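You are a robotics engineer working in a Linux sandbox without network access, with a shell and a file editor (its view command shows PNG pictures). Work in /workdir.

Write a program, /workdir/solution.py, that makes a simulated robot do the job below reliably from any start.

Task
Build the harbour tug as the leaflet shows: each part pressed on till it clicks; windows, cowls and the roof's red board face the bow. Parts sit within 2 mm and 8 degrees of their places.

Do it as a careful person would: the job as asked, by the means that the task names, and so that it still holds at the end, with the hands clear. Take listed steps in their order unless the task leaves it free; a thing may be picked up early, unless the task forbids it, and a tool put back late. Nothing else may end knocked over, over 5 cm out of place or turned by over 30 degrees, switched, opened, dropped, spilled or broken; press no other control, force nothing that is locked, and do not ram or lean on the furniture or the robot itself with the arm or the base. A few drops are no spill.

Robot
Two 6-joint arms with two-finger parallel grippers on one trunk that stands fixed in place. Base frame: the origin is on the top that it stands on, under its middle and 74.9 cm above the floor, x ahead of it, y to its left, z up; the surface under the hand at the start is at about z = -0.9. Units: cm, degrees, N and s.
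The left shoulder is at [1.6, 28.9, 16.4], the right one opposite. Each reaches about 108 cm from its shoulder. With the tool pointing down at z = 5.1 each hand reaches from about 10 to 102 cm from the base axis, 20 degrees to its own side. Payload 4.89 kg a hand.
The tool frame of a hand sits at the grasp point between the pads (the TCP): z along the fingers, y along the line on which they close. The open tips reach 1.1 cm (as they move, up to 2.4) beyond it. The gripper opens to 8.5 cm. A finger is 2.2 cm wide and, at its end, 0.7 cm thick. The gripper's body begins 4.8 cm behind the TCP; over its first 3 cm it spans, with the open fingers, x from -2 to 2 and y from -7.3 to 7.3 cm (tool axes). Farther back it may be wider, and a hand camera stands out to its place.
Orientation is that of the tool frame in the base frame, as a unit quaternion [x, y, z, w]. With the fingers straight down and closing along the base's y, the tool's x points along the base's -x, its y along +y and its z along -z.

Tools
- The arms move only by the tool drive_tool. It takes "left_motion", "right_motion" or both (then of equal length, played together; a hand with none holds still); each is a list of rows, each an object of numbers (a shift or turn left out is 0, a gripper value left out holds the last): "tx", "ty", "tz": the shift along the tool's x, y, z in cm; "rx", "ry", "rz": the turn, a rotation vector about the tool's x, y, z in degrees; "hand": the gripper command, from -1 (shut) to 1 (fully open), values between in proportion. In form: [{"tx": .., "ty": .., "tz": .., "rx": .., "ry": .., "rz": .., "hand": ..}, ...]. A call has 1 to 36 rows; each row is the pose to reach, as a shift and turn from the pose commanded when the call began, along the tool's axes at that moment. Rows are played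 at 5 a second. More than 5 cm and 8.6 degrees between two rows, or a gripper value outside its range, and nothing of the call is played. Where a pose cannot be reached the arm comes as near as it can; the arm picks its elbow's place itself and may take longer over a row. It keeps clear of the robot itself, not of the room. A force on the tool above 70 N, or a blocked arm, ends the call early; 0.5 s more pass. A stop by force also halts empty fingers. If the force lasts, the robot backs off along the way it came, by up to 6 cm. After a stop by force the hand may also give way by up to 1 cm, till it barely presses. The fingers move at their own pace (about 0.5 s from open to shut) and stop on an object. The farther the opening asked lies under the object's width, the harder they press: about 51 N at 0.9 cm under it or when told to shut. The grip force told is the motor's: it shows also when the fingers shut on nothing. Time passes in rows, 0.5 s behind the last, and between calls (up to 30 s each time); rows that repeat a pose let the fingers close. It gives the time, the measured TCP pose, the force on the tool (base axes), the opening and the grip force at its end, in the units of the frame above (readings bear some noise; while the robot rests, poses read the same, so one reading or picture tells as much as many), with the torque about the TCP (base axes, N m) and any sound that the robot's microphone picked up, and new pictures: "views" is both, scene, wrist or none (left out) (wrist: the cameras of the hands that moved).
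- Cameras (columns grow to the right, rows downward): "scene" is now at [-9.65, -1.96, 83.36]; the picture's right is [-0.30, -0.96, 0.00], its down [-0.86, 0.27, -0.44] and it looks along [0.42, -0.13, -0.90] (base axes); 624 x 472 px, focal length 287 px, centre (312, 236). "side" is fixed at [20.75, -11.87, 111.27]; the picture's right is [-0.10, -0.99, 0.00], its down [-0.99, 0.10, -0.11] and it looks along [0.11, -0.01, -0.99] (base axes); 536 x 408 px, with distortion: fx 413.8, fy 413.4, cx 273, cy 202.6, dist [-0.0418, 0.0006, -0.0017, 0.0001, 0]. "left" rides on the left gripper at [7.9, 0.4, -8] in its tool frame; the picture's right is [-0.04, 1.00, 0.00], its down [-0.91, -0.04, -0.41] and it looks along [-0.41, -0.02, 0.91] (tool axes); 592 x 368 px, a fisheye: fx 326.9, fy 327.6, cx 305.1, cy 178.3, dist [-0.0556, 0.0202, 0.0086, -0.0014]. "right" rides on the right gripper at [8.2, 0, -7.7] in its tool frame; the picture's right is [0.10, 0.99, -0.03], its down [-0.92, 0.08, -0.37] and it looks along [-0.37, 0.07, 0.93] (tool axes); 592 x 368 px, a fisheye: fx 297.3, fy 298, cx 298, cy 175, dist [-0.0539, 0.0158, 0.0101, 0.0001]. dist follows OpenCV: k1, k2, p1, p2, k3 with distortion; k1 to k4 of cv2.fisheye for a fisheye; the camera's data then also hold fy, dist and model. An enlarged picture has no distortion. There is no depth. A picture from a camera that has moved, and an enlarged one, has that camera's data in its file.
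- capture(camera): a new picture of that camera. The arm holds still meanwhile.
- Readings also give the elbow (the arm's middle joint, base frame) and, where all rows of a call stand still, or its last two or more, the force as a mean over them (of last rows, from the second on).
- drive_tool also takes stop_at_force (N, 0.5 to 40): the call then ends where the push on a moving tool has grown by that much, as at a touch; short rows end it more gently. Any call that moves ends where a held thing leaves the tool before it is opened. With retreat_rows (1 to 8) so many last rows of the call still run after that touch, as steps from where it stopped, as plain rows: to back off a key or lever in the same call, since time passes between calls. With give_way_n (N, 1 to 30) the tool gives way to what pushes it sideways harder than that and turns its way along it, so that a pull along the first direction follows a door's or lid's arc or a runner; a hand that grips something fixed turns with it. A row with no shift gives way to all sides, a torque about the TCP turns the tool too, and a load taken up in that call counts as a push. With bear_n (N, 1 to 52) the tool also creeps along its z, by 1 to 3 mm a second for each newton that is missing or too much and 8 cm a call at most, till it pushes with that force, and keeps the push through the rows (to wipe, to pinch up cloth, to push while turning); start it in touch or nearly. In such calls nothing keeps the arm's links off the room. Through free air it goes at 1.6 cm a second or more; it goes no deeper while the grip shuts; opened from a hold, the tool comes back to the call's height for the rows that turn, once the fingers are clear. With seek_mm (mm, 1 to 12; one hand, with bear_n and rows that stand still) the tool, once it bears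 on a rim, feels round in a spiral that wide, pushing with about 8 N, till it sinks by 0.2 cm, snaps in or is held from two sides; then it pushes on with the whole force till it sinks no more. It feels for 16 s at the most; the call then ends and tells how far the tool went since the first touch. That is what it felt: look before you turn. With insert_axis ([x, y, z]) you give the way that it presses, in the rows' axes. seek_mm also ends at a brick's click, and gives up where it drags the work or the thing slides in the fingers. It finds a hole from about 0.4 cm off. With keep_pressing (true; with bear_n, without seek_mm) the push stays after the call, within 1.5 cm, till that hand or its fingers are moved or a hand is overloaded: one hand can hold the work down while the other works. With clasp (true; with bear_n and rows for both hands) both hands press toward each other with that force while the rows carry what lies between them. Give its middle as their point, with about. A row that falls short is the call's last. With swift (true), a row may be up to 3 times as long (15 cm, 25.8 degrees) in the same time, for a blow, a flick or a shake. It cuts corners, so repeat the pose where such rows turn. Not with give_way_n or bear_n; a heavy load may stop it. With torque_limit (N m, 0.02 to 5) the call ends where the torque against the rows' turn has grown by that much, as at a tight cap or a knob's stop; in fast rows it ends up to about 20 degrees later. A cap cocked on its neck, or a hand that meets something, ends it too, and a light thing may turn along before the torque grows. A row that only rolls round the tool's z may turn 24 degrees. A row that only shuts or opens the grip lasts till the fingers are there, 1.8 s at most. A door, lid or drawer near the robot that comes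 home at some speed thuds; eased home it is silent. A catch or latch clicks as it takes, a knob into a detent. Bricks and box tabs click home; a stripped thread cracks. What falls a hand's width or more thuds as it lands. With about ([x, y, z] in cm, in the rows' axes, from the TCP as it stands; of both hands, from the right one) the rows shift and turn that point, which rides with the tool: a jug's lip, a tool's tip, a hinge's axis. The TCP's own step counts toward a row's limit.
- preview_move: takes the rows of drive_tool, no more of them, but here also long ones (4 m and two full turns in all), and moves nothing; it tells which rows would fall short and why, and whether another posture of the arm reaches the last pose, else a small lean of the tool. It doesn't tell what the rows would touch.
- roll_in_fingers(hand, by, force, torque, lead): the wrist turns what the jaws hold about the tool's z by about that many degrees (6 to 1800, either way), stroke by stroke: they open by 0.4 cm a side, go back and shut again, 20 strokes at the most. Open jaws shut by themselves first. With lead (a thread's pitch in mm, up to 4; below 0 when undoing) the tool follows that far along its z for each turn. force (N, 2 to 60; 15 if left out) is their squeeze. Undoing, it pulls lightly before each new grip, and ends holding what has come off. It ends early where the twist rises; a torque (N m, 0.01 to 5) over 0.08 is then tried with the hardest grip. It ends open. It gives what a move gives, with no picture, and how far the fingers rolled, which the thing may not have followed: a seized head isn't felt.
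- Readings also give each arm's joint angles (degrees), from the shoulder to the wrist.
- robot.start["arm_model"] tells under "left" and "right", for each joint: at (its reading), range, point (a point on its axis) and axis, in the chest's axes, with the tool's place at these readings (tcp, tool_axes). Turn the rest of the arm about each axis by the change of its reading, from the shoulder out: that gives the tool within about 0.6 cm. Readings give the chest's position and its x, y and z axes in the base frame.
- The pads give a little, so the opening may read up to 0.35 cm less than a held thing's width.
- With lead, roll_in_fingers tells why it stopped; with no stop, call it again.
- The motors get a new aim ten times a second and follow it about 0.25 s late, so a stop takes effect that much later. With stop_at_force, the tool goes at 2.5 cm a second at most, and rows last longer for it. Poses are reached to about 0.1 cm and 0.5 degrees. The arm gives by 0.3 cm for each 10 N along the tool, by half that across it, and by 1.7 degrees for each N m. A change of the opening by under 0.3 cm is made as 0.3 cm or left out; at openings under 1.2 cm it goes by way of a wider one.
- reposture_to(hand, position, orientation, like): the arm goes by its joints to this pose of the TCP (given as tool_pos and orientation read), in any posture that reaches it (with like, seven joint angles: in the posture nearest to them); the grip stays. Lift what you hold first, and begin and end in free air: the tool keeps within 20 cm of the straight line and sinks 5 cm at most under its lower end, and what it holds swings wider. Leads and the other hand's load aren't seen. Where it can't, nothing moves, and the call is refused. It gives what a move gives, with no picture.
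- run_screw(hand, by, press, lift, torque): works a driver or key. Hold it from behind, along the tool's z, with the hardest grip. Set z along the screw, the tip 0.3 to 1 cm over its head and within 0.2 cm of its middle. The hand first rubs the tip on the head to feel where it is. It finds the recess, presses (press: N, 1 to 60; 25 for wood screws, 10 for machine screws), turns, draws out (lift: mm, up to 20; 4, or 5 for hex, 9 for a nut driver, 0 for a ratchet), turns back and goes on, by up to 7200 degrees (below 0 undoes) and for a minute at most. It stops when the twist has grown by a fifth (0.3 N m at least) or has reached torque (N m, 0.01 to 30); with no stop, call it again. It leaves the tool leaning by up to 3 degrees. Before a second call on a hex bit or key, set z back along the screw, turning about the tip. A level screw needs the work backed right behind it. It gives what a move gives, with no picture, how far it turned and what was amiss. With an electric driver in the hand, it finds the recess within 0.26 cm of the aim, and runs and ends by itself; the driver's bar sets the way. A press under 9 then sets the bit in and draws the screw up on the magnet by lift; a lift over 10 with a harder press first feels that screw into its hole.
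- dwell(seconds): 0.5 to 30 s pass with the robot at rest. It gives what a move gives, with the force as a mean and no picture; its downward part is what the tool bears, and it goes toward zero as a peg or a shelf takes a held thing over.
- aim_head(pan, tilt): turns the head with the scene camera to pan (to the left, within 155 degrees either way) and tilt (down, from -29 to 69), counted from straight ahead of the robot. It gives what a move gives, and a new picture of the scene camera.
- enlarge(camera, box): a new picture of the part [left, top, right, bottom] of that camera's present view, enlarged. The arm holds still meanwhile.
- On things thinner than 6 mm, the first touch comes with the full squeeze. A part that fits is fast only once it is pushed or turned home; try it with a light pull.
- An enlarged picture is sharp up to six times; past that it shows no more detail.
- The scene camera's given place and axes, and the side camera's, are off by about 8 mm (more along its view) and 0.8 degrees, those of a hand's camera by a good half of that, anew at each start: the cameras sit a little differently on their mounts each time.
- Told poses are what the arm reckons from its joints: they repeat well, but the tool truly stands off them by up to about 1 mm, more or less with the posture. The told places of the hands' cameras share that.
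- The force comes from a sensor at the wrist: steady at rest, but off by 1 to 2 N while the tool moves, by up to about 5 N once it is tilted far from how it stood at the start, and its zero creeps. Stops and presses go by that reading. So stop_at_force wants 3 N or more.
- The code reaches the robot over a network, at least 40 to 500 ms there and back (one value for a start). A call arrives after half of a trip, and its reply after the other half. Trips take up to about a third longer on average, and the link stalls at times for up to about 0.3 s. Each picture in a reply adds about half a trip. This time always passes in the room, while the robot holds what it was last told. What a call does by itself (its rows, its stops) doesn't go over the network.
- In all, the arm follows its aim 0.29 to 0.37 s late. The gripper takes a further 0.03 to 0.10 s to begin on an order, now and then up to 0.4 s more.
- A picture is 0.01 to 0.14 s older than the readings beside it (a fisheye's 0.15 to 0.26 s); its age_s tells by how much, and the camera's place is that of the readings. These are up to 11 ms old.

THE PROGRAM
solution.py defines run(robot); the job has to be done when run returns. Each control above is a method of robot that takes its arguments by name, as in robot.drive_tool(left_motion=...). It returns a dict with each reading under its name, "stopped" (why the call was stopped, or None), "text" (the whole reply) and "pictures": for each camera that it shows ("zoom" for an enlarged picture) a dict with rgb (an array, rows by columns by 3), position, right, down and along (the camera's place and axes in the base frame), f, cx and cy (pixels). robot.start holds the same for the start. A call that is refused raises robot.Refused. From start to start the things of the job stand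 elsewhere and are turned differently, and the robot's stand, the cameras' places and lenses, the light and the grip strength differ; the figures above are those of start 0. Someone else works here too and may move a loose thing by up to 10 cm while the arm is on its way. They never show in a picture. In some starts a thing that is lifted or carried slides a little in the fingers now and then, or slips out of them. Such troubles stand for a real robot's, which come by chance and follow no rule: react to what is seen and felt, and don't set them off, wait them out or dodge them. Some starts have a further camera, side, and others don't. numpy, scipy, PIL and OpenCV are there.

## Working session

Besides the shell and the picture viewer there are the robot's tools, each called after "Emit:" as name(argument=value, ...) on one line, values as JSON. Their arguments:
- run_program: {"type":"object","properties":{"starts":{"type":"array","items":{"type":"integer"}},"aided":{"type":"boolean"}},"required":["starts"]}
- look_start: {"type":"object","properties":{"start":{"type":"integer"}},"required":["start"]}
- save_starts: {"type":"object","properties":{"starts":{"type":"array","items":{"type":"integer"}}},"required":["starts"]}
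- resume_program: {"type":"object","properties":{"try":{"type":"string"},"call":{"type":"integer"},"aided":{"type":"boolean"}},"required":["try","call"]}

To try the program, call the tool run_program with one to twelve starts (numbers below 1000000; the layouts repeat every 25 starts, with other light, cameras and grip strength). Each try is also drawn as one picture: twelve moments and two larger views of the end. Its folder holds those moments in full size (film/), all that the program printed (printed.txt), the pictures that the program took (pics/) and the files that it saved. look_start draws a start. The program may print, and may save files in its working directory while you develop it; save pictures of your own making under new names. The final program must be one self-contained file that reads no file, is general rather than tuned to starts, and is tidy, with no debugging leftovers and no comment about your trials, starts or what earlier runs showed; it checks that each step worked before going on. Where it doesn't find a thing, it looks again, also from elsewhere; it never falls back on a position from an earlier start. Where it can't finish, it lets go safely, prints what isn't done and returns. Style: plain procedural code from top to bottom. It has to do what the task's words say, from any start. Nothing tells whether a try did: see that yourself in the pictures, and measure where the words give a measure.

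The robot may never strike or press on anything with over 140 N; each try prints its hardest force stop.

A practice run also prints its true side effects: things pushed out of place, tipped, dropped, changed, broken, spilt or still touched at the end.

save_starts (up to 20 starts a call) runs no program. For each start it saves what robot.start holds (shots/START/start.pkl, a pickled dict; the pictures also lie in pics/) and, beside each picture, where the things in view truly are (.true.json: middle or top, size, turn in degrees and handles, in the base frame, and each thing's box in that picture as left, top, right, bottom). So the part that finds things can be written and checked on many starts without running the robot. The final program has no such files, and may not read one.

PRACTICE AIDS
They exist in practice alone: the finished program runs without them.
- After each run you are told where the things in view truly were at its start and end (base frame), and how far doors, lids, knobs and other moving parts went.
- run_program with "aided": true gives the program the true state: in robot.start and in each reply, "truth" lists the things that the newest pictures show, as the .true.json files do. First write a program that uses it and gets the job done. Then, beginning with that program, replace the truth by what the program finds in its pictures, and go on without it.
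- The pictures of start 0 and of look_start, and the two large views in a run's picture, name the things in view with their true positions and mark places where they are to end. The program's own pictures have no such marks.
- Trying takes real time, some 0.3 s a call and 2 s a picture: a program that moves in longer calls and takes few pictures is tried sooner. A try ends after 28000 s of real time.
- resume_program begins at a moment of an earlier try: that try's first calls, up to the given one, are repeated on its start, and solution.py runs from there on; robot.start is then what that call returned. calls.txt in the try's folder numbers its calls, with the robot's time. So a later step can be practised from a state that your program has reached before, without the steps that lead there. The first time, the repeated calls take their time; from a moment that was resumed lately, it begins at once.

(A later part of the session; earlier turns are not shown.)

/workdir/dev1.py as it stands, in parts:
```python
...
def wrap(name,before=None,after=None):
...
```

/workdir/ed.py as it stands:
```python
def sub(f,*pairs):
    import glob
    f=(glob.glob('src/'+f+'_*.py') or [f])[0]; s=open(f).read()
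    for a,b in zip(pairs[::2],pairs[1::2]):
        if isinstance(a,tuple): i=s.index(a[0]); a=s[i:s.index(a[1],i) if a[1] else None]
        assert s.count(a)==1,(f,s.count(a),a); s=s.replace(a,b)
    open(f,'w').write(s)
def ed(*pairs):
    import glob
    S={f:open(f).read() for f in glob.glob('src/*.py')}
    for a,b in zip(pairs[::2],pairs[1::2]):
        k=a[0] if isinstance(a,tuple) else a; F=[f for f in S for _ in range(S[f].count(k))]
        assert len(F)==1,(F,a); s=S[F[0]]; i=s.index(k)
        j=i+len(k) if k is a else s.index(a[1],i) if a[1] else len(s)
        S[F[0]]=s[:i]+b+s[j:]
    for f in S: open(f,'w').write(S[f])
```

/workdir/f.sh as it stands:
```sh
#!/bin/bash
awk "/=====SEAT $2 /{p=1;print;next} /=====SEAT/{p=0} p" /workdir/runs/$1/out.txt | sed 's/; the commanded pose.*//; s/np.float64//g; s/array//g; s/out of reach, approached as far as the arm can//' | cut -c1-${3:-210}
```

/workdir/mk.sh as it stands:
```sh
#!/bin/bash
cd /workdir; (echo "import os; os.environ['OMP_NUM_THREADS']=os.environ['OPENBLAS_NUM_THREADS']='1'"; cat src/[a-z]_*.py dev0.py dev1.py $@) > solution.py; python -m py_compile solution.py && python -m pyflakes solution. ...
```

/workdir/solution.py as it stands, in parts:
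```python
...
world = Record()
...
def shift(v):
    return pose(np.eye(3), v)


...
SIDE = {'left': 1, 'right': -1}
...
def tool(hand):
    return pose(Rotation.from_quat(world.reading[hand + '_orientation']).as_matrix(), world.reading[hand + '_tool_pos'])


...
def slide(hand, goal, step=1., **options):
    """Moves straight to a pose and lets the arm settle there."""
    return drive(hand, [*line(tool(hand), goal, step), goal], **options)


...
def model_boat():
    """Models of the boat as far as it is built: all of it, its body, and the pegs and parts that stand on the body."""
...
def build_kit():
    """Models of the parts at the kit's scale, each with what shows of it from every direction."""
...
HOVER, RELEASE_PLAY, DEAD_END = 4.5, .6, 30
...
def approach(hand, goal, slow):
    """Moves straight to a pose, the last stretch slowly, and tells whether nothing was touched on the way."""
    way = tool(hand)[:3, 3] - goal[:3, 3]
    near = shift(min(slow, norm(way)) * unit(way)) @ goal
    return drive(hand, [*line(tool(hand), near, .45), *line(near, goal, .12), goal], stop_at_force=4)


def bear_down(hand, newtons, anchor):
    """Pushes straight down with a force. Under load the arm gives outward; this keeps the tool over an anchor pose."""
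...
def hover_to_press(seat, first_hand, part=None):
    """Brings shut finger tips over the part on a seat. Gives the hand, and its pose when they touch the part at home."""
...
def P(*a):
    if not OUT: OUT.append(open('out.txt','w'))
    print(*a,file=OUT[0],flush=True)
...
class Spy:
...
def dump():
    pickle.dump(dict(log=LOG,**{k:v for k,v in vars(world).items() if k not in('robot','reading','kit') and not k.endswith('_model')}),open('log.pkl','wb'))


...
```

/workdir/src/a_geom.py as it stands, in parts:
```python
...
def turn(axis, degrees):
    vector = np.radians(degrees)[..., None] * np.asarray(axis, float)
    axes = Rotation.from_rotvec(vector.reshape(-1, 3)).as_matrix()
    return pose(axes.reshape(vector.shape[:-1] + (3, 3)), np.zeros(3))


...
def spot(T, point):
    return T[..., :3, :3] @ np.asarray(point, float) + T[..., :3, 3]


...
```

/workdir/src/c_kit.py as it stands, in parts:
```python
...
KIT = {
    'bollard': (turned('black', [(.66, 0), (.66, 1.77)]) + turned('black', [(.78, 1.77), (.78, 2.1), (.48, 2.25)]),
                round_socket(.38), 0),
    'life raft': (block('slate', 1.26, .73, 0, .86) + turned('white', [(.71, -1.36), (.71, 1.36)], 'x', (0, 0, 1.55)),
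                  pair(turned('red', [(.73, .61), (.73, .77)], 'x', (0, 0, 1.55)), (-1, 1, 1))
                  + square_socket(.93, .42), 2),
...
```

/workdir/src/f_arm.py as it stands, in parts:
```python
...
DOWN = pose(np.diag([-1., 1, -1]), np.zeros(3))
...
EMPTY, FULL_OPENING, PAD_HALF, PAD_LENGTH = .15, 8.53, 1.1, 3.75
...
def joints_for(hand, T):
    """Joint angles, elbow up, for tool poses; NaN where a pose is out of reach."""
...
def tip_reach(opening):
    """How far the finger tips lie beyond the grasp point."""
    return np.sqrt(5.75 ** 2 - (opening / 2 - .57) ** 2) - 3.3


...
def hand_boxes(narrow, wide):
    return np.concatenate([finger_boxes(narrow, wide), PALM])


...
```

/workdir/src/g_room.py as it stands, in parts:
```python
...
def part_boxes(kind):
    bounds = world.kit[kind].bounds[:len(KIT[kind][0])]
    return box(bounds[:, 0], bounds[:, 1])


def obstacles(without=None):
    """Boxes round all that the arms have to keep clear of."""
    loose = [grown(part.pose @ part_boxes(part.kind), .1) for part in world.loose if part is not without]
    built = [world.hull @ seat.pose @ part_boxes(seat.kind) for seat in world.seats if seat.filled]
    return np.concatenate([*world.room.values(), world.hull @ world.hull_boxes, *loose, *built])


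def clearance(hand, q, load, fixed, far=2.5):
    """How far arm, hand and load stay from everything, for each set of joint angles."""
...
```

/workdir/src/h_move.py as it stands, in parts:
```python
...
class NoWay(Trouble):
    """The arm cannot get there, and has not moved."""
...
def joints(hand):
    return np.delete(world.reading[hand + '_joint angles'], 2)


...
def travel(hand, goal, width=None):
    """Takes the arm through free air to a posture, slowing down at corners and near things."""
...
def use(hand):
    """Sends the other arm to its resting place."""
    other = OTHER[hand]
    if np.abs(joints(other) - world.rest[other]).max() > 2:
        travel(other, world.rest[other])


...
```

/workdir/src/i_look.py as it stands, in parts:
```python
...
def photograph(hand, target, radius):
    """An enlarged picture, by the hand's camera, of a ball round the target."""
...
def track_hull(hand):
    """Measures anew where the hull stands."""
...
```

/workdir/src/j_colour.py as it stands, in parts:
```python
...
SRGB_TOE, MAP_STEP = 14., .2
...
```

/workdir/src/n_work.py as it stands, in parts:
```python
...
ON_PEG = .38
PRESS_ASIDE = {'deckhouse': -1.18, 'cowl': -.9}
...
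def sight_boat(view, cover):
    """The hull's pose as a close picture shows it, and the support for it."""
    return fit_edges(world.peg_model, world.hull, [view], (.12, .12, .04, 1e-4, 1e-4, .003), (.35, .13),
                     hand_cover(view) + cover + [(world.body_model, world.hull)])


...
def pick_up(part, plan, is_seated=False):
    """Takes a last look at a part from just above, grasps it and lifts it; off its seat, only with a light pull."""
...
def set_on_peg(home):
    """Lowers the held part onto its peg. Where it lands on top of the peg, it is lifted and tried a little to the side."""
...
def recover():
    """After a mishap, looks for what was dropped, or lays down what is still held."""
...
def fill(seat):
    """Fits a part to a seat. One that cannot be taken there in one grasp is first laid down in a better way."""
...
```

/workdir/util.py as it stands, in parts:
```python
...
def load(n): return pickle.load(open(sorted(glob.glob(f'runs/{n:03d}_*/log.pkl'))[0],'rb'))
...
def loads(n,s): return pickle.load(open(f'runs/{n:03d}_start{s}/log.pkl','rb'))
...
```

```bash
cd /workdir && cat exbase.py | head -40; echo ------; head -30 ex5.py; ./f.sh 024_start100 17 | sed -n '/GOAL/,$p' | cut -c1-150 | head -60
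```

```text
import pickle
LOG=[]
rig=Record()
def tool(h): return pose(Rotation.from_quat(rig.reading[h+'_orientation']).as_matrix(),rig.reading[h+'_tool_pos'])
def joints(h): return np.delete(np.array(rig.reading[h+'_joint angles']),2)
def play(h,path,opening=None,**kw):
    T0=tool(h)
    for k in range(0,len(path),36):
        part=inv(T0)@np.array(path[k:k+36])
        rows=[dict(zip(('tx','ty','tz','rx','ry','rz'),map(float,r))) for r in np.c_[part[:,:3,3],rotation_vector(part)]]
        if opening is not None: rows[0]['hand']=float(np.clip(opening/8.53*2-1,-1,1))
        rig.reading=rig.robot.drive_tool(**{h+'_motion':rows},**kw); T0=T0@part[-1]
    return rig.reading
def line(h,T,step=2,**kw):
    A=tool(h); rv=rotation_vector(inv(A)@T); n=int(max(norm(T[:3,3]-A[:3,3])/step,norm(rv)/8))+1
    return play(h,[shift((T[:3,3]-A[:3,3])*i/n)@A@turn(unit(rv),norm(rv)*i/n) for i in range(1,n+1)],**kw)
def jm(h,T,**kw):
    a,b=joints(h),joints_for(h,T); assert np.isfinite(b).all()
    P=tool_at(h,np.linspace(a,b,200)); D=inv(P[:-1])@P[1:]; c=np.maximum(norm(D[:,:3,3],axis=1)/4.5,norm(rotation_vector(D),axis=1)/7.5).cumsum()
    n=int(c[-1])+1; return play(h,list(P[np.minimum(np.searchsorted(c,np.arange(1,n+1)*c[-1]/n)+1,199)]),**kw)
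def say(tag,h):
    r=rig.reading
    extra=[l for l in r['text'].split('\n') if not l.startswith(('left_','right_','chest','head','time_s','left joints','right joints'))]
    print(tag,r['time_s'],r[h+'_tool_pos'],'F',r[h+'_force'],'w',r[h+'_width'],r[h+'_gripper_force'],extra,file=OUT,flush=True)
FIX={'left':pose(Rotation.from_rotvec([-0.111,0.09,0.249],degrees=True).as_matrix(),[-0.124,-0.071,-0.599])}
def shot(h,b=(200,170,400,368)):
    p=rig.robot.enlarge(camera=h,box=list(b))['pictures']['zoom']
    v=Record(rgb=p['rgb'],f=p['f'],centre=np.array([p['cx'],p['cy']])-.5,pose=pose(np.c_[p['right'],p['down'],p['along']],p['position'])@FIX[h],blurs={})
    return v
def inhand(h,m,G):
    rig.reading=rig.robot.dwell(seconds=.5)
    v=shot(h); w=rig.reading[h+'_width']; F=build_model([('x',carry(b,CORNERS)) for b in finger_boxes(w,w)],spacing=1); O=[(F,tool(h))]; T,s=fit_edges(m,tool(h)@G,[v],np.array([.1,.1,.1,.05,.05,.05]),(.4,.15),O)
    t=trace(m,T,v,.1,O); LOG.append((v.rgb,t.at if t else np.zeros((0,2)))); G2=inv(tool(h))@T; print('inhand',round(s,2),(spot(G2,m.middle)-spot(G,m.middle)).round(2),rotation_vector(G2@inv(G)).round(1),file=OUT); return G2
def grasp(at,closing,approach,depth,w):
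    z=unit(approach);y=unit(closing); return pose(np.c_[np.cross(y,z),y,z],np.array(at)-z*(tip_reach(w)-depth))
------
def start_up(robot):
    vars(world).update(robot=robot,reading=robot.start,clicks=0,held=None,loose=[],seats=[],rest={},grey={},tints=dict(TINTS),hull=shift((32,0,4))@turn(Z,-90))
    world.mount={h:inv(tool(h))@camera_pose(robot.start['pictures'][h]) for h in SIDE}
    world.mount_error={h:np.eye(4) for h in SIDE}
    set_scale(.98)
    world.room={'bench':shift((30,0,4))@bench_boxes(12),'leaflet':leaflet_boxes(np.array([49,40,0.]),np.array([49,-42,0.])),'clutter':box((0,-70,-2),(70,70,9))[None]}
    draw_back(); find_hull('left')
    bench=world.bench=shift(world.hull[:3,3])@turn(Z,np.degrees(np.arctan(world.hull[1,1]/world.hull[0,1])))
    world.room.update(bench=bench@bench_boxes(0),leaflet=bench@leaflet_boxes(np.array([20,28,-5.]),np.array([20,-29,-5.])),clutter=bench@box((-30,42,-5),(40,80,4))[None])
    choose_rests(); calibrate(); build_kit()
    world.seats=[Record(kind=k,filled=False) for s in LEAFLET for k,_,_ in s]
def run(robot):
    try:
        start_up(Spy(robot)); survey(0); world.first=list(world.loose); world.insp=[]
        print(len(world.loose),'sightings')
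        for p in sorted(world.loose,key=lambda p:p.middle[1]):
            views,size=[],world.kit[p.kind].radius; hand=nearer_hand(p.middle)
            for tilt in (25,30)+(37,)*(p.kind=='wheelhouse'):
                v=look(hand,p.middle,size+3.5,18+size,tilt,views); views+=[v] if v else []
            world.insp.append((p,[v.n for v in views]))
    finally:
        dump()
GOAL [ 31.39 -10.96  13.47]
 #715 1441.3 touch_down<set_on_peg<fill l 11 [31.39, -10.96, 14.41] F [-0.7, -1.7, -0.5] w 3.12
 #716 1443.6 touch_down<set_on_peg<fill l 14 [31.39, -10.96, 13.94] F [-0.2, -1.2, -0.9] w 3.12 stopped in row 9 (left hand): FORCE
 #717 1444.9 bear_down<touch_down<set_on_peg l 3 [31.41, -10.96, 13.61] F [-1.4, -0.3, 7.1] w 3.12
 #718 1446.2 bear_down<touch_down<set_on_peg l 3 [31.4, -10.96, 13.62] F [0.0, -1.5, 0.3] w 3.12
TOUCH 0.14 [ 0.02 -0.  ] [ 31.39 -10.96]
 #719 1447.3 let_go<fill l 1 [31.4, -10.95, 13.62] F [-0.2, -1.0, -0.2] w 3.72 heard: pop
 #720 1448.8 slide<let_go<fill l 4 [31.4, -10.96, 15.13] F [0.0, -1.6, -0.8] w 3.72
 #721 1450.4 travel<hover_to_press<press_home l 4 [31.23, -10.94, 17.45] F [-0.6, -2.0, -1.1] w 0.0
PRESSGOAL [ 31.27 -10.93  14.4 ]
photo 156 press_home<fill left [ 31.27 -10.93  11.48] [ 39.19 -11.07  25.16] [  51.   15.   99.  114.   90. -128.] cpu 151
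   fit sight_boat boat sup 0.62 d [ 0.08 -0.05 -0.01] r [ 0.   0.  -0.1]
   fit press_home part sup 0.87 d [ 0.07 -0.05  0.09] r [-0.   0.6 -0. ]
 #723 1454.0 approach<press_home<fill l 18 [31.26, -10.94, 14.66] F [-0.4, -1.5, 0.4] w 0.0 stopped in row 14 (left hand): FORCE
 #724 1455.3 bear_down<press_home<fill l 3 [31.29, -10.93, 14.64] F [-0.8, -1.5, 4.1] w 0.0
 #725 1456.6 bear_down<press_home<fill l 3 [31.29, -10.94, 14.61] F [-1.0, -0.9, 15.2] w 0.0
 #726 1457.9 bear_down<press_home<fill l 3 [31.27, -10.98, 14.59] F [-0.5, -0.3, 23.5] w 0.0
 #727 1459.2 bear_down<press_home<fill l 3 [31.2, -10.95, 14.36] F [-2.5, 0.8, 28.7] w 0.0 heard: snap, snap
 #728 1460.5 bear_down<press_home<fill l 3 [31.22, -10.94, 14.39] F [-2.2, -2.6, 4.1] w 0.0
 #729 1462.3 slide<press_home<fill l 6 [31.27, -10.87, 18.69] F [-0.1, -1.9, -0.8] w 0.0
```

```bash
cd /workdir && export OMP_NUM_THREADS=1 && cat > mkx.py <<'EOF'
# usage: mkx.py RUN photo_n script.py : solution.py for resume_program, with the world as it was at that photo
import sys,pickle,base64,zlib,subprocess
D=pickle.load(open('runs/%s/log.pkl'%sys.argv[1],'rb')); v=D.pop('log')[int(sys.argv[2])]
D.update(hull=v['hull'],loose=v['loose'],hints=[],tried=[],rest=v['rest'],daring=0,trail={'left':[],'right':[]},held=None,dropped=None,clicks=v['filled'])
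for s,f in zip(D['seats'],v['done']): s.filled=f
open('/tmp/x.py','w').write('''
import base64,zlib
STATE=%r
def run(robot):
    vars(world).update(pickle.loads(zlib.decompress(base64.b64decode(STATE)))); world.robot=Spy(robot); world.reading=robot.start
    world.robot.start=dict(robot.start,pictures={h:robot.capture(camera=h)['pictures'][h] for h in SIDE})
    model_boat(); build_kit()
    try: experiment()
    except Exception: P(traceback.format_exc())
    dump()
'''%base64.b64encode(zlib.compress(pickle.dumps(D)))+open(sys.argv[3]).read())
subprocess.run(['./mk.sh','/tmp/x.py'])
EOF
cat > x1.py <<'EOF'
def feel(k,forces=()):
    seat=world.seat=world.seats[k]; hand,T=hover_to_press(seat,'right'); P('FEEL',seat.kind)
    if not approach(hand,shift(-.45*Z)@T,1.4):
        a=tool(hand)
        for n in (4,*forces,4): bear_down(hand,n,a)
    slide(hand,shift(HOVER*Z)@T)
def truth():
    r=world.robot.capture(camera='scene'); P([(t['name'],t['centre'],t.get('tilt'),t.get('foot_top_z')) for t in r['truth'] if t['name'] in('deckhouse','wheelhouse','wheelhouse roof')])
def experiment():
    world.seats[16].filled=True; world.loose=[p for p in world.loose if p.kind!='roof']; model_boat()
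    try: truth()
    except Exception as e: P(e)
    feel(10); feel(15,(15,24,33,42)); feel(10); feel(16)
    feel(16,(20,24,28,32,36,40,44,48,52)); feel(10); feel(15,(15,24,33,42)); feel(16)
EOF
grep -n "^photo" runs/026_start108/out.txt | grep -A1 -B1 "press_home" | awk '{print $2,$3}' | tail -24 | tr '\n' ' '; ./f.sh 026_start108 16 | grep photo | head -5 | cut -c1-50; python sm.py runs/026_start108 | grep -E "^ (10|15) " | rev | cut -c1-50 | rev
```

```text
132 look<inspect<locate   135 aim_at<fill 136 press_home<fill 137 look<inspect<locate 138 look<inspect<locate 139 press_home<fill 140 look<inspect<locate   144 look<inspect<locate 145 press_home<fill 146 look<inspect<locate   149 aim_at<fill 150 press_home<fill 151 look<inspect<locate   154 aim_at<fill 155 press_home<fill 156 look<inspect<locate   162 aim_at<fill 163 press_home<fill 164 look<proof photo 132 look<inspect<locate right [ 25.64 -30.02
photo 133 look<inspect<locate right [ 25.64 -30.02
photo 134 pick_up<fill right [ 25.68 -30.03   1.45
photo 135 aim_at<fill right [27.18 -4.5  13.09] [2
photo 136 press_home<fill right [27.18 -4.51 11.33bash: rev: command not found
bash: rev: command not found
```

```bash
cd /workdir && python mkx.py 026_start108 136 x1.py; python sm.py runs/026_start108 | grep -E "^ (10|15) " | sed 's/.*|P//'
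```

```text
 17@3 10@15 0@22* 2@5
 13@3 10@14 -2@23* 2@3
```

Emit:
resume_program(try="026_start108", call=693, aided=true)

```text
start 108: the program ran to its end; ended at 1685 s after 60 calls; force stops 0; side effects: none; picture: runs/027_start108/film.png
truly, at the start (base frame, cm): deckhouse middle [41.8, 1.6, 2.3], turned 88.0 degrees; towing winch middle [40.2, 42.3, 2.2], turned 128.0 degrees; engine hatch middle [39.3, -11.7, 1.6], turned 6.0 degrees; lifeboat middle [23.7, 31.5, 1.8], turned 105.0 degrees; anchor windlass middle [42.8, -28.5, 1.6], turned -156.0 degrees; wheelhouse middle [19.2, -31.2, 2.3], turned 75.0 degrees; wheelhouse roof middle [25.7, -30.1, 1.5], turned 89.0 degrees; signal mast middle [28.6, 44.2, 1.0], turned 44.0 degrees; roof beacon middle [31.0, -41.9, 0.5], turned -109.0 degrees; smokestack middle [37.6, 50.5, 1.2], turned 137.0 degrees; smokestack crown middle [18.1, 38.1, 1.3], turned 70.0 degrees; bollard middle [19.0, 42.9, 1.4], turned -52.0 degrees; bollard middle [43.4, 47.8, 0.5], turned 180.0 degrees; bollard middle [46.2, -37.1, 1.4], turned -58.0 degrees; life raft middle [40.8, 12.4, 1.4], turned 124.0 degrees; life raft middle [26.6, -44.7, 0.5], turned -5.0 degrees
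truly, at the end (base frame, cm): deckhouse middle [27.1, 0.1, 6.5], turned -89.0 degrees; towing winch middle [26.9, 10.3, 6.4], turned -89.0 degrees; engine hatch middle [26.8, 14.8, 5.8], turned 91.0 degrees; lifeboat middle [26.8, 14.8, 7.3], turned 91.0 degrees; anchor windlass middle [27.3, -10.2, 6.1], turned 91.0 degrees; wheelhouse middle [27.2, -4.5, 9.3], turned -89.0 degrees; wheelhouse roof middle [27.2, -4.5, 11.3], turned -89.0 degrees; signal mast middle [28.6, 44.2, 1.0], turned 44.0 degrees; roof beacon middle [31.0, -41.9, 0.5], turned -109.0 degrees; smokestack middle [27.1, 1.3, 9.9], turned -108.0 degrees; smokestack crown middle [18.1, 38.1, 1.3], turned 70.0 degrees; bollard middle [28.6, 18.8, 6.0], turned 161.0 degrees; bollard middle [24.8, 18.8, 6.0], turned -167.0 degrees; bollard middle [27.4, -13.8, 6.0], turned -122.0 degrees; life raft middle [31.5, 4.7, 6.0], turned 91.0 degrees; life raft middle [22.5, 4.5, 6.0], turned 91.0 degrees
```

```bash
cd /workdir && cat > xs.py <<'EOF'
import sys,re
nums=lambda s:[float(x) for x in re.findall(r'-?\d+\.?\d*',s)]
for l in open('runs/%s/out.txt'%sys.argv[1]):
    l=l.rstrip()
    if l.startswith('PRESSGOAL'): pg=nums(l)
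    elif l.startswith(' #'):
        m=re.match(r' #(\d+) \S+ (\S+) . \d+ (\[.*?\]) F (\[.*?\]) w (\S+)(.*)',l); p=nums(m.group(3)); F=nums(m.group(4)); x=m.group(6)
        if 'bear_down' in m.group(2): print(' %d@%d'%(round(100*(p[2]-pg[2])),F[2])+('(%d,%d)'%(round(F[0]),round(F[1])) if '-l' in sys.argv else ''),end='')
        if 'heard' in x: print('<%s>'%x.split('heard: ')[1][:20],end='')
    elif not l.startswith(('photo','   fit')): print('\n'+l[:400],end='')
EOF
python xs.py 027_start108
```

```text
[('deckhouse', [27.1, 0.1, 6.5], 0, [4.8, 8.2]), ('wheelhouse', [27.2, -4.5, 9.3], 0, [7.6, 11.0]), ('wheelhouse roof', [27.2, -4.5, 11.3], 0, [10.4, 12.1])]
FEEL cowl 1@5 2@3
FEEL smokestack 2@6 1@16 2@23<snap> 2@32 1@42 3@6
FEEL cowl 4@5 4@4
FEEL roof 2@4 2@4
FEEL roof 3@6 2@18 2@23 1@29 1@31 1@34 0@39<pop> 0@44 0@49 0@52 2@6
FEEL cowl 8@6 8@4
FEEL smokestack 2@6 2@13 2@24<snap> 2@33 1@43 3@7
FEEL roof 3@4 3@4
```

```bash
cd /workdir && for x in "024_start100 18" "024_start100 19" "022_start102 19" "026_start112 17" "026_start112 18" "026_start112 19"; do echo "== $x"; ./f.sh $x 400 | grep -E "^PRESSGOAL|press_home|heard|TROUBLE" > /tmp/o.txt; mkdir -p runs/tmp; cp /tmp/o.txt runs/tmp/out.txt; python xs.py tmp -l | cut -c1-330; echo; done; rm -r runs/tmp; python - <<'EOF'
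import glob,re,collections
S=collections.defaultdict(list)
for f in sorted(glob.glob('/workdir/runs/02[1-6]*/out.txt')):
    k=None
    for l in open(f):
        if l.startswith('=====SEAT'): k=l.split('SEAT ')[1].split(' call')[0].split(' ',1)[1]
        elif k and 'heard' in l and 'snap' in l: S[k].append(int(float(re.search(r'F \[.*?, .*?, (.*?)\]',l).group(1)))); k=None
for k,v in S.items(): print(k,[sum(a<=x<b for x in v) for a,b in((0,18),(18,27),(27,36),(36,45),(45,60))])
EOF
```

```text
== 024_start100 18
 13@4(0,-1) 10@14(-1,-2) 6@24(-1,-2) -7@32(-1,-1)<snap, pop> -8@40(-1,-1)<snap> -4@6(-1,-2)<pop> 4@2(0,1) 1@15(0,0) 0@22(0,0) -2@32(0,0) -2@39(-1,0) -3@52(-1,0) 2@8(-1,0)
!! TROUBLE pick_up the mast holds on its peg 13@5(0,0) 13@5(0,0)

== 024_start100 19
 24@5(1,0) 15@13(0,-1) 3@22(-1,-2)<snap> 12@7(1,-2)

== 022_start102 19

!! TROUBLE pick_up something is in the way of grasping the beacon<thud>
!! TROUBLE drive the beacon slipped out of the fingers 17@5(0,-1) 15@15(0,-3) 13@23(-1,-2) 3@30(-2,-3)<snap, pop> 2@41(-4,-5)<pop> 1@50(-6,-4)<snap> 4@6(-3,-2) 3@5(-1,-2) 2@15(0,-1) 1@24(-2,-2) 1@33(-3,-4) 1@41(-5,-6) 0@50(-4,-4) 3@6(-1,-2)
!! TROUBLE pick_up the beacon holds on its peg 15@3(0,-1) 15@3(0,-1)

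== 026_start112 17
 30@5(0,0) 26@14(1,1) 4@19(-1,1)<snap, snap> 6@5(0,0)

== 026_start112 18
 19@4(1,0) 17@16(0,0) 14@24(0,-1) 2@31(0,1)<snap> 8@6(0,0)

== 026_start112 19
 10@4(0,0) -1@12(0,-1)<snap> 0@5(0,0)

bollard [8, 30, 8, 0, 0]
life raft [0, 15, 12, 2, 0]
windlass [0, 6, 8, 1, 0]
hatch [0, 6, 8, 1, 0]
winch [0, 11, 4, 0, 0]
lifeboat [2, 8, 4, 0, 0]
deckhouse [0, 5, 6, 4, 0]
cowl [5, 17, 6, 0, 0]
red light [1, 10, 2, 0, 0]
green light [2, 10, 1, 0, 0]
wheelhouse [0, 6, 5, 2, 0]
smokestack [0, 4, 9, 0, 0]
roof [0, 6, 3, 3, 0]
crown [0, 3, 8, 1, 0]
mast [1, 5, 6, 0, 0]
beacon [2, 5, 5, 0, 0]
```

```bash
cd /workdir && export OMP_NUM_THREADS=1 && cat > /tmp/e.py <<'EOF'
import sys; sys.path.insert(0,'/workdir')
from ed import ed
ed("MAP_POINTS[row, b - 1] + (0, 10 * MAP_STEP, table + 4))","MAP_POINTS[row, b - 1] + (MAP_STEP, 10 * MAP_STEP, table + 4))",
'''        world.clicks += heard.count('snap') + heard.count('click') - heard.count('pop')
''','''        world.clicks += heard.count('snap') + heard.count('click')
        world.pops += heard.count('pop')
''',
"clicks=0, daring=0","clicks=0, pops=0, daring=0",
('def hover_to_press(','def recover('),'''def hover_to_press(seat, first_hand, part=None):
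    """Brings the finger tips over the part on a seat. Gives the hand, and its pose when they touch the part at home.

    The fingers are shut and upright, except on a roof that bears the mast: there they lean away and straddle the beacon.
    """
    model, aside = world.kit[seat.kind], PRESS_ASIDE.get(seat.kind, 0) * world.scale * X
    top = aside + model.skin[np.abs(model.skin - aside)[:, :2].max(1) < 1, 2].max() * Z
    home, stances, width, tips = world.hull @ seat.pose, [], 0, shift(top)
    if seat.kind == 'roof' and any(other.filled and other.kind == 'mast' for other in world.seats):
        width, tips = 2.5, tips @ turn(Y, 30) @ shift(-PAD_HALF * X)
    step = 180 if seat.kind in PRESS_ASIDE or width else 90 if KIT[seat.kind][2] else 30
    T = home @ tips @ shift(tip_reach(width) * Z) @ turn(Z, np.arange(0, 360, step)) @ DOWN
    load, fixed = hand_boxes(width, width), np.concatenate([obstacles(part), home @ part_boxes(seat.kind)])
    for hand in SIDE:
        gaps = np.min([clearance(hand, joints_for(hand, shift(up * Z) @ T), load, fixed, .4) for up in (.4, 2.5, HOVER)], 0)
        costs = np.abs(joints_for(hand, T) - joints(hand)).max(1) / 100 - 10 * gaps + 2 * (hand != first_hand)
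        stances += [(cost, hand, U) for cost, U in zip(costs[gaps > .1], T[gaps > .1])]
    if not stances:
        raise NoWay(f'the {seat.kind} cannot be reached from above')
    _, hand, T = min(stances, key=lambda stance: stance[0])
    use(hand)
    travel(hand, joints_for(hand, shift(3 * Z) @ T), width)
    return hand, T


def clicks_due(seat=None):
    """How many clicks it takes, from the beginning, for the fitted parts and the one on this seat to be fast."""
    return world.pops + sum(other.filled or other is seat for other in world.seats)


def press_home(seat, hand, part=None):
    """Feels whether a part stands on its peg, and presses on it, harder and harder, till no click is missing.

    Gives the height at which the part then stands over its seat.
    """
    model, due = world.kit[seat.kind], clicks_due(seat)
    for has_tracked in (False, True):
        hand, T = hover_to_press(seat, hand, part)
        standing = shift(.15 * Z) @ world.hull @ seat.pose
        view = photograph(hand, spot(standing, model.middle), model.radius + 3)
        hull, support = sight_boat(view, [] if seat.filled else [(model, standing)])
        moved = (hull @ inv(world.hull) @ standing - standing)[:3, 3] * (1, 1, 0)
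        if support > .5 and norm(moved) < .15 or has_tracked:
            break
        track_hull(hand)
    if not approach(hand, shift(-.45 * Z) @ T, 1.4):
        anchor = tool(hand)
        bear_down(hand, 4, anchor)
        for newtons in PRESS_FORCES:
            if world.clicks < due and tool(hand)[2, 3] - T[2, 3] < ON_PEG + .08:
                bear_down(hand, newtons, anchor)
        bear_down(hand, 4, anchor)
    height = tool(hand)[2, 3] - T[2, 3]
    slide(hand, shift(HOVER * Z) @ T)
    return height


def press_again(seat, hand):
    if world.clicks < clicks_due():
        try:
            press_home(seat, hand)
        except Trouble:
            return


def mend(latest, hand):
    """Where a fitted part was heard to come loose, presses on the parts again, from the latest one outward, till it clicks.

    A push far from the middle of the deckhouse or the roof can lever them loose, so they come first and last.
    """
    fitted = {seat.kind: seat for seat in world.seats if seat.filled}
    column = [fitted[kind] for kind in ('crown', 'smokestack', 'deckhouse') if kind in fitted][:1]
    bases = column + [fitted['roof']] + column if 'roof' in fitted else column
    others = sorted((seat for seat in world.seats if seat.filled), key=lambda seat: norm(seat.pose - latest.pose))
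    for seat in bases + others[:1] + bases + others[1:] + bases:
        press_again(seat, hand)
    world.missing_clicks += max(clicks_due() - world.clicks, 0)
    world.clicks = clicks_due()


''',
"PRESS_ASIDE = {","PRESS_FORCES = (15, 20, 25, 30, 35, 41, 51)\nPRESS_ASIDE = {",
'''                pick_up(part, plan, is_seated)
                set_on_peg(''','''                pick_up(part, plan, is_seated)
                clicks = world.clicks
                set_on_peg(''',
'''            presses, clicks = presses + 1, min(clicks, world.clicks)
''','''            presses += 1
''',
"return mend(hand)","return mend(seat, hand)",
"world.clicks = clicks + 1","world.clicks = max(world.clicks, clicks + 1)",
"pops=0, daring=0","pops=0, missing_clicks=0, daring=0",
"        print('The tug is built.')","        print('All parts are on, but one that came loose has not clicked home again.' if world.missing_clicks else 'The tug is built.')")
EOF
python /tmp/e.py; ./f.sh 024_start100 18 | grep -E "photo|slide<press" | cut -c1-60; cat > x2.py <<'EOF'
def feel(k,forces=()):
    seat=world.seat=world.seats[k]; hand,T=hover_to_press(seat,'left'); P('FEEL',seat.kind)
    if not approach(hand,shift(-.45*Z)@T,1.4):
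        a=tool(hand)
        for n in (4,*forces,4): bear_down(hand,n,a)
    slide(hand,shift(HOVER*Z)@T)
def experiment():
    world.seats[18].filled=True; world.loose=[p for p in world.loose if p.kind!='mast']; model_boat(); world.pops=1; world.clicks=19; world.missing_clicks=0
    world.seat=world.seats[18]
    mend(world.seats[18],'left'); P('MISSING',world.missing_clicks)
    feel(18,(15,20,25,30,35)); mend(world.seats[18],'left'); P('MISSING',world.missing_clicks)
    feel(18,PRESS_FORCES); mend(world.seats[18],'left'); P('MISSING',world.missing_clicks)
    fill(world.seats[19]); P('MISSING',world.missing_clicks)
    feel(19,(15,20,25,30,35)); mend(world.seats[19],'left'); P('MISSING',world.missing_clicks)
    feel(16,(15,25))
EOF
cat >> dev1.py <<'EOF'
wrap('press_home',lambda seat,*a:P('PRESS',seat.kind) if seat.filled else None)
EOF
```

```text
photo 157 look<inspect<locate left [55.97 19.3  -0.53] [64.0
photo 158 look<inspect<locate left [55.97 19.3  -0.53] [55.9
photo 159 pick_up<fill left [55.94 19.25 -0.69] [55.93 19.23
photo 160 aim_at<fill left [ 31.3  -15.16  13.35] [31.35 -1.
photo 161 press_home<fill left [ 31.31 -15.16  14.82] [31.48
 #758 1530.7 slide<press_home<fill l 6 [31.3, -15.16, 25.39]
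photo 162 look<inspect<locate right [ 31.4  -15.25  14.83] [
photo 163 look<inspect<locate right [ 31.4  -15.25  14.83] [
photo 164 press_home<fill right [ 31.31 -15.16  14.82] [ 22.
 #774 1559.8 slide<press_home<fill r 6 [31.27, -15.12, 25.41
photo 165 look<inspect<locate right [ 31.33 -15.17  14.81] [
photo 166 look<inspect<locate right [ 31.33 -15.17  14.81] [
photo 167 pick_up<fill right [ 31.33 -15.17  14.82] [ 27.31 
photo 168 look<inspect<locate right [ 31.26 -15.17  14.94] [
photo 169 look<inspect<locate right [ 31.26 -15.17  14.94] [
photo 170 press_home<fill right [ 31.31 -15.16  14.82] [ 31.
 #797 1600.6 slide<press_home<fill r 6 [31.3, -15.14, 25.46]
```

```bash
cd /workdir && python mkx.py 024_start100 161 x2.py
```

```text
(no output)
```

Emit:
resume_program(try="024_start100", call=758)

```text
start 100: the program ran to its end; ended at 1900 s after 222 calls; force stops 0; side effects: none; picture: runs/028_start100/film.png
truly, at the start (base frame, cm): deckhouse middle [45.8, -10.0, 1.6], turned 90.0 degrees; towing winch middle [44.0, 1.2, 1.5], turned -19.0 degrees; engine hatch middle [44.8, -21.5, 0.9], turned -90.0 degrees; lifeboat middle [16.0, 23.3, 0.2], turned -96.0 degrees; anchor windlass middle [41.8, -44.5, 0.9], turned 127.0 degrees; wheelhouse middle [18.6, -52.6, 0.7], turned 163.0 degrees; wheelhouse roof middle [48.1, -38.4, 0.8], turned 2.0 degrees; signal mast middle [55.9, 19.3, -0.4], turned 80.0 degrees; roof beacon middle [30.5, -48.5, 0.7], turned -158.0 degrees; smokestack middle [43.8, 30.2, 1.4], turned -85.0 degrees; smokestack crown middle [31.6, 28.2, 0.6], turned 159.0 degrees; bollard middle [20.8, 32.7, -0.2], turned -64.0 degrees; bollard middle [27.5, 20.8, 0.7], turned -72.0 degrees; bollard middle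 [49.8, -33.4, 0.7], turned -179.0 degrees; life raft middle [33.8, 19.6, 0.7], turned 85.0 degrees; life raft middle [25.1, -48.7, 0.7], turned 45.0 degrees
truly, at the end (base frame, cm): deckhouse middle [31.4, -12.3, 5.8], turned -90.0 degrees; towing winch middle [31.3, -2.1, 5.6], turned -90.0 degrees; engine hatch middle [31.3, 2.3, 5.0], turned 91.0 degrees; lifeboat middle [31.3, 2.3, 6.5], turned 91.0 degrees; anchor windlass middle [31.5, -22.5, 5.3], turned -90.0 degrees; wheelhouse middle [31.4, -16.8, 8.5], turned -90.0 degrees; wheelhouse roof middle [31.4, -16.8, 10.4], turned -90.0 degrees; signal mast middle [31.4, -15.3, 14.8], turned 88.0 degrees; roof beacon middle [31.4, -18.2, 11.8], turned -26.0 degrees; smokestack middle [31.4, -11.1, 9.1], turned 105.0 degrees; smokestack crown middle [31.4, -11.1, 11.4], turned 172.0 degrees; bollard middle [29.4, 6.2, 5.2], turned -147.0 degrees; bollard middle [33.1, 6.2, 5.2], turned -51.0 degrees; bollard middle [31.5, -26.0, 5.2], turned -10.0 degrees; life raft middle [35.8, -7.8, 5.3], turned 91.0 degrees; life raft middle [26.9, -7.9, 5.3], turned -89.0 degrees
```

```bash
cd /workdir && sed -i "s/    if l.startswith('PRESSGOAL'): pg=nums(l)/    if l.startswith(('PRESSGOAL','GOAL')): pg=nums(l)/" xs.py; python xs.py 028_start100 | cut -c1-200
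```

```text
PRESS crown -1@6 -2@14 -3@19 -3@26 -4@30 -4@35 -5@40 -4@50 1@6
PRESS roof
!! TROUBLE hover_to_press the roof cannot be reached from above
PRESS crown -2@4 -3@15 -4@20 -5@24 -6@31 -5@36<snap> -1@4
MISSING 0
FEEL mast 0@4 -2@14 -4@20 -4@24 -6@31 -7@35 -2@6
MISSING 0
FEEL mast -1@5 -3@13 -6@20 -7@24 -7@29 -8@35 -9@41<pop> -10@50 -4@6
PRESS crown 0@4 -1@15 -2@19 -2@24 -3@28 -3@35 -4@42 -5@51 -1@7
PRESS roof
!! TROUBLE hover_to_press the roof cannot be reached from above
PRESS crown 0@4 -1@15 -2@19 -2@24 -3@28 -3@35 -4@40 -5@51 -1@7
PRESS mast 0@4 -5@14 -6@20 -7@24 -8@31 -7@35 -8@42 -9@50 -2@6
PRESS crown 0@4 -1@15 -2@19 -3@26 -3@31 -4@35 -4@42 -6@51 -1@7
PRESS roof
!! TROUBLE hover_to_press the roof cannot be reached from above
PRESS crown 0@4 -1@14 -2@19 -2@26 -3@31 -3@35 -4@42 -5@51 0@7
PRESS roof
!! TROUBLE hover_to_press the roof cannot be reached from above
PRESS wheelhouse
!! TROUBLE hover_to_press the wheelhouse cannot be reached from above
PRESS crown
HULL [ 0.11 -0.07] 0.03 0@4 -1@15 -2@18 -2@26 -3@30 -3@35 -3@41<snap> 1@6
MISSING 0
=====SEAT 19 beacon call 131 cpu 7
INSPECT beacon [ 30.32 -48.49   0.55] -> [('beacon', array([ 30.34, -48.54,   0.65]), np.float64(0.84), 0.78)]
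PLAN fit beacon [ 30.34 -48.54   0.65] up [-0.99 -0.1  -0.  ] r 15/75 c2.7 play 1.2 slant 0.0 w 1.40 from [ 30.24 -49.43   2.68] to [ 33.03 -19.43  12.62] 35@1 24@2 24@3 25@0
TOUCH 0.24 [0.05 0.  ] [ 32.96 -19.48] 16@5 12@15 4@17<snap> 5@5
MISSING 0
FEEL beacon 1@3 0@14 -1@19 -2@26<pop> -2@30 -2@35 0@6
PRESS crown 0@6 -1@14 -2@18 -2@25 -3@30 -3@34 -4@41 -4@50 -1@8
PRESS roof
!! TROUBLE hover_to_press the roof cannot be reached from above
PRESS crown -1@5 -2@14 -3@19 -3@25 -4@30 -4@35 -5@41 -6@50 -1@6
PRESS beacon -2@5 -3@12 -3@18 -3@23 -4@30 -4@34 -4@40 -5@50 -3@7
PRESS crown 1@5 0@13 -2@18 -2@25 -2@30 -1@35<snap> 1@5
MISSING 0
!! TROUBLE hover_to_press the roof cannot be reached from above
Traceback (most recent call last):
  File "solution.py", line 2267, in run
    try: experiment()
         ~~~~~~~~~~^^
  File "solution.py", line 2284, in experiment
    feel(16,(15,25))
    ~~~~^^^^^^^^^^^^
  File "solution.py", line 2271, in feel
    seat=world.seat=world.seats[k]; hand,T=hover_to_press(seat,'left'); P('FEEL',seat.kind)
                                           ~~~~~~~~~~~~~~^^^^^^^^^^^^^
  File "solution.py", line 2216, in wrapped
    try: r=f(*a,**k)
           ~^^^^^^^^
  File "solution.py", line 1997, in hover_to_press
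    raise NoWay(f'the {seat.kind} cannot be reached from above')
<run_path>.NoWay: the roof cannot be reached from above
```

```bash
cd /workdir && python - <<'EOF'
import re
nums=lambda s:[float(x) for x in re.findall(r'-?\d+\.?\d*',s)]
on=0
for l in open('runs/028_start100/out.txt'):
    if l.startswith(('PRESS ','FEEL','====')): on='crown' in l; print('\n' if on else '',end='')
    elif on and l.startswith('PRESSGOAL'): pg=nums(l)
    elif on and 'sight_boat' in l: print(l[23:58],end='')
    elif on and 'bear_down' in l:
        m=re.match(r' #(\d+) (\S+) \S+ (.) \d+ (\[.*?\]) F (\[.*?\]) w (\S+)(.*)',l); p=nums(m.group(4)); F=nums(m.group(5))
        if F[2]>22: print(' %s%d(%d,%d|%d,%d)%s'%(m.group(3),F[2],round(F[0]),round(F[1]),round(100*(p[0]-pg[0])),round(100*(p[1]-pg[1])),'*'+m.group(2) if 'heard' in l else ''),end='')
EOF
grep heard runs/028_start100/out.txt runs/027_start108/out.txt| cut -c1-45,100-150
```

```text
sup 0.74 d [ 0.07 -0.02  0.02] r [  l26(-2,0|1,-4) l30(-3,1|1,-4) l35(-4,2|1,-4) l40(-2,2|0,-5) l50(-4,2|2,-3)
sup 0.72 d [ 0.1  -0.02 -0.  ] r [  l24(-2,1|6,-2) l31(0,1|5,-2) l36(-2,3|5,-1)*1566.2
sup 0.80 d [ 0.08 -0.05 -0.  ] r [  l24(-2,-1|-6,-2) l28(-3,1|-6,-2) l35(-2,1|-7,-2) l42(-2,2|-7,-3) l51(-4,1|-6,-2)
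sup 0.81 d [ 0.08 -0.02  0.01] r [  l24(-2,1|6,-1) l28(-1,1|4,-1) l35(-2,2|4,-1) l40(-2,3|5,-2) l51(-4,3|5,-1)
sup 0.79 d [ 0.11 -0.03  0.  ] r [  l26(-3,1|-1,0) l31(-4,2|-1,0) l35(-5,3|0,0) l42(-3,3|-2,0) l51(-5,2|-2,-2)
sup 0.71 d [ 0.11 -0.07  0.  ] r [  l26(-3,0|2,-3) l31(-4,2|2,-3) l35(-5,2|2,-4) l42(-6,4|3,-4) l51(-5,5|2,-4)
sup 0.76 d [ 0.13 -0.11  0.02] r [ sup 0.61 d [ 0.01 -0.05  0.01] r [- l26(-4,2|0,1) l30(-4,2|0,1) l35(-5,3|0,1) l41(-4,4|-3,3)*1730.3
sup 0.71 d [ 0.02 -0.02 -0.  ] r [  l25(-3,0|-1,-6) l30(-4,1|-1,-6) l34(-4,2|0,-6) l41(-3,3|-2,-6) l50(-5,2|-1,-5)
sup 0.76 d [-0.02 -0.02  0.01] r [  l25(-2,0|0,-8) l30(-3,2|0,-9) l35(-4,2|1,-9) l41(-2,3|0,-9) l50(-4,5|-2,-9)
sup 0.72 d [ 0.05 -0.05  0.02] r [  l25(-3,1|0,-6) l30(-3,2|0,-7) l35(-5,4|-1,-5)*1896.7runs/028_start100/out.txt: #22 1566.2 bear_do [-1.6, 2.7, 36.0] w 0.0 heard: snap
runs/028_start100/out.txt: #43 1601.0 bear_do -0.6, 41.5] w 0.0 heard: pop
runs/028_start100/out.txt: #129 1730.3 bear_dF [-3.8, 4.4, 41.1] w 0.0 heard: snap
runs/028_start100/out.txt: #157 1791.7 bear_d 0.3, 17.8] w 0.0 heard: snap
runs/028_start100/out.txt: #166 1816.6 bear_d, 1.1, 26.5] w 0.0 heard: pop
runs/028_start100/out.txt: #218 1896.7 bear_dF [-4.6, 4.2, 35.3] w 0.0 heard: snap
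runs/027_start108/out.txt: #11 1590.1 bear_do.8, 23.8] w 0.0 heard: snap
runs/027_start108/out.txt: #34 1635.6 bear_do-2.6, 39.4] w 0.0 heard: pop
runs/027_start108/out.txt: #49 1666.3 bear_do.1, 24.1] w 0.0 heard: snap
```

```bash
cd /workdir && export OMP_NUM_THREADS=1 && cat > x3.py <<'EOF'
def loose(): return world.clicks<clicks_due()
def feel(k,forces=(),until=None,wig=0):
    seat=world.seat=world.seats[k]; hand,T=hover_to_press(seat,'left'); P('FEEL',seat.kind,wig)
    if not approach(hand,shift(-.45*Z)@T,1.4):
        a=tool(hand); bear_down(hand,4,a)
        for i,n in enumerate(forces):
            if until and until(): break
            bear_down(hand,n,shift(wig*spot(turn(Z,90*i),X))@a)
        bear_down(hand,4,a)
    slide(hand,shift(HOVER*Z)@T)
def experiment():
    world.seats[18].filled=True; world.loose=[p for p in world.loose if p.kind!='mast']; model_boat(); world.pops=1; world.clicks=19; world.missing_clicks=0
    world.seat=world.seats[18]; fast=lambda:not loose()
    for i in range(8):
        P('--- round',i)
        if i%2==0:
            feel(10,(10,15,20,25,30),fast)
            if loose(): feel(17,PRESS_FORCES,fast)
        else:
            feel(17,(28,)*9,fast,.1)
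        for k in range(3):
            if loose(): feel(17,(45,)*9,fast,.1)
        if loose(): P('STUCK'); continue
        track_hull('left')
        if i==0: fill(world.seats[19])
        feel(19,(15,20,25,30,35,41),loose)
EOF
python mkx.py 024_start100 161 x3.py
```

```text
(no output)
```

Emit:
resume_program(try="024_start100", call=758)

```text
start 100: the program ran to its end; ended at 2395 s after 508 calls; force stops 0; side effects: none; picture: runs/029_start100/film.png
truly, at the start (base frame, cm): deckhouse middle [45.8, -10.0, 1.6], turned 90.0 degrees; towing winch middle [44.0, 1.2, 1.5], turned -19.0 degrees; engine hatch middle [44.8, -21.5, 0.9], turned -90.0 degrees; lifeboat middle [16.0, 23.3, 0.2], turned -96.0 degrees; anchor windlass middle [41.8, -44.5, 0.9], turned 127.0 degrees; wheelhouse middle [18.6, -52.6, 0.7], turned 163.0 degrees; wheelhouse roof middle [48.1, -38.4, 0.8], turned 2.0 degrees; signal mast middle [55.9, 19.3, -0.4], turned 80.0 degrees; roof beacon middle [30.5, -48.5, 0.7], turned -158.0 degrees; smokestack middle [43.8, 30.2, 1.4], turned -85.0 degrees; smokestack crown middle [31.6, 28.2, 0.6], turned 159.0 degrees; bollard middle [20.8, 32.7, -0.2], turned -64.0 degrees; bollard middle [27.5, 20.8, 0.7], turned -72.0 degrees; bollard middle [49.8, -33.4, 0.7], turned -179.0 degrees; life raft middle [33.8, 19.6, 0.7], turned 85.0 degrees; life raft middle [25.1, -48.7, 0.7], turned 45.0 degrees
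truly, at the end (base frame, cm): deckhouse middle [31.6, -12.4, 5.8], turned -90.0 degrees; towing winch middle [31.5, -2.3, 5.6], turned -90.0 degrees; engine hatch middle [31.4, 2.1, 5.0], turned 91.0 degrees; lifeboat middle [31.4, 2.1, 6.5], turned 91.0 degrees; anchor windlass middle [31.6, -22.6, 5.3], turned -90.0 degrees; wheelhouse middle [31.6, -17.0, 8.5], turned -90.0 degrees; wheelhouse roof middle [31.6, -17.0, 10.4], turned -90.0 degrees; signal mast middle [31.6, -15.5, 14.8], turned 88.0 degrees; roof beacon middle [31.6, -18.4, 11.8], turned -158.0 degrees; smokestack middle [31.6, -11.3, 9.1], turned 105.0 degrees; smokestack crown middle [31.6, -11.3, 11.4], turned 172.0 degrees; bollard middle [29.5, 6.0, 5.2], turned -147.0 degrees; bollard middle [33.3, 6.1, 5.2], turned -51.0 degrees; bollard middle [31.7, -26.2, 5.2], turned -10.0 degrees; life raft middle [35.9, -8.0, 5.3], turned 91.0 degrees; life raft middle [27.1, -8.0, 5.3], turned -89.0 degrees
Trying again: the beacon slipped out of the fingers.
```

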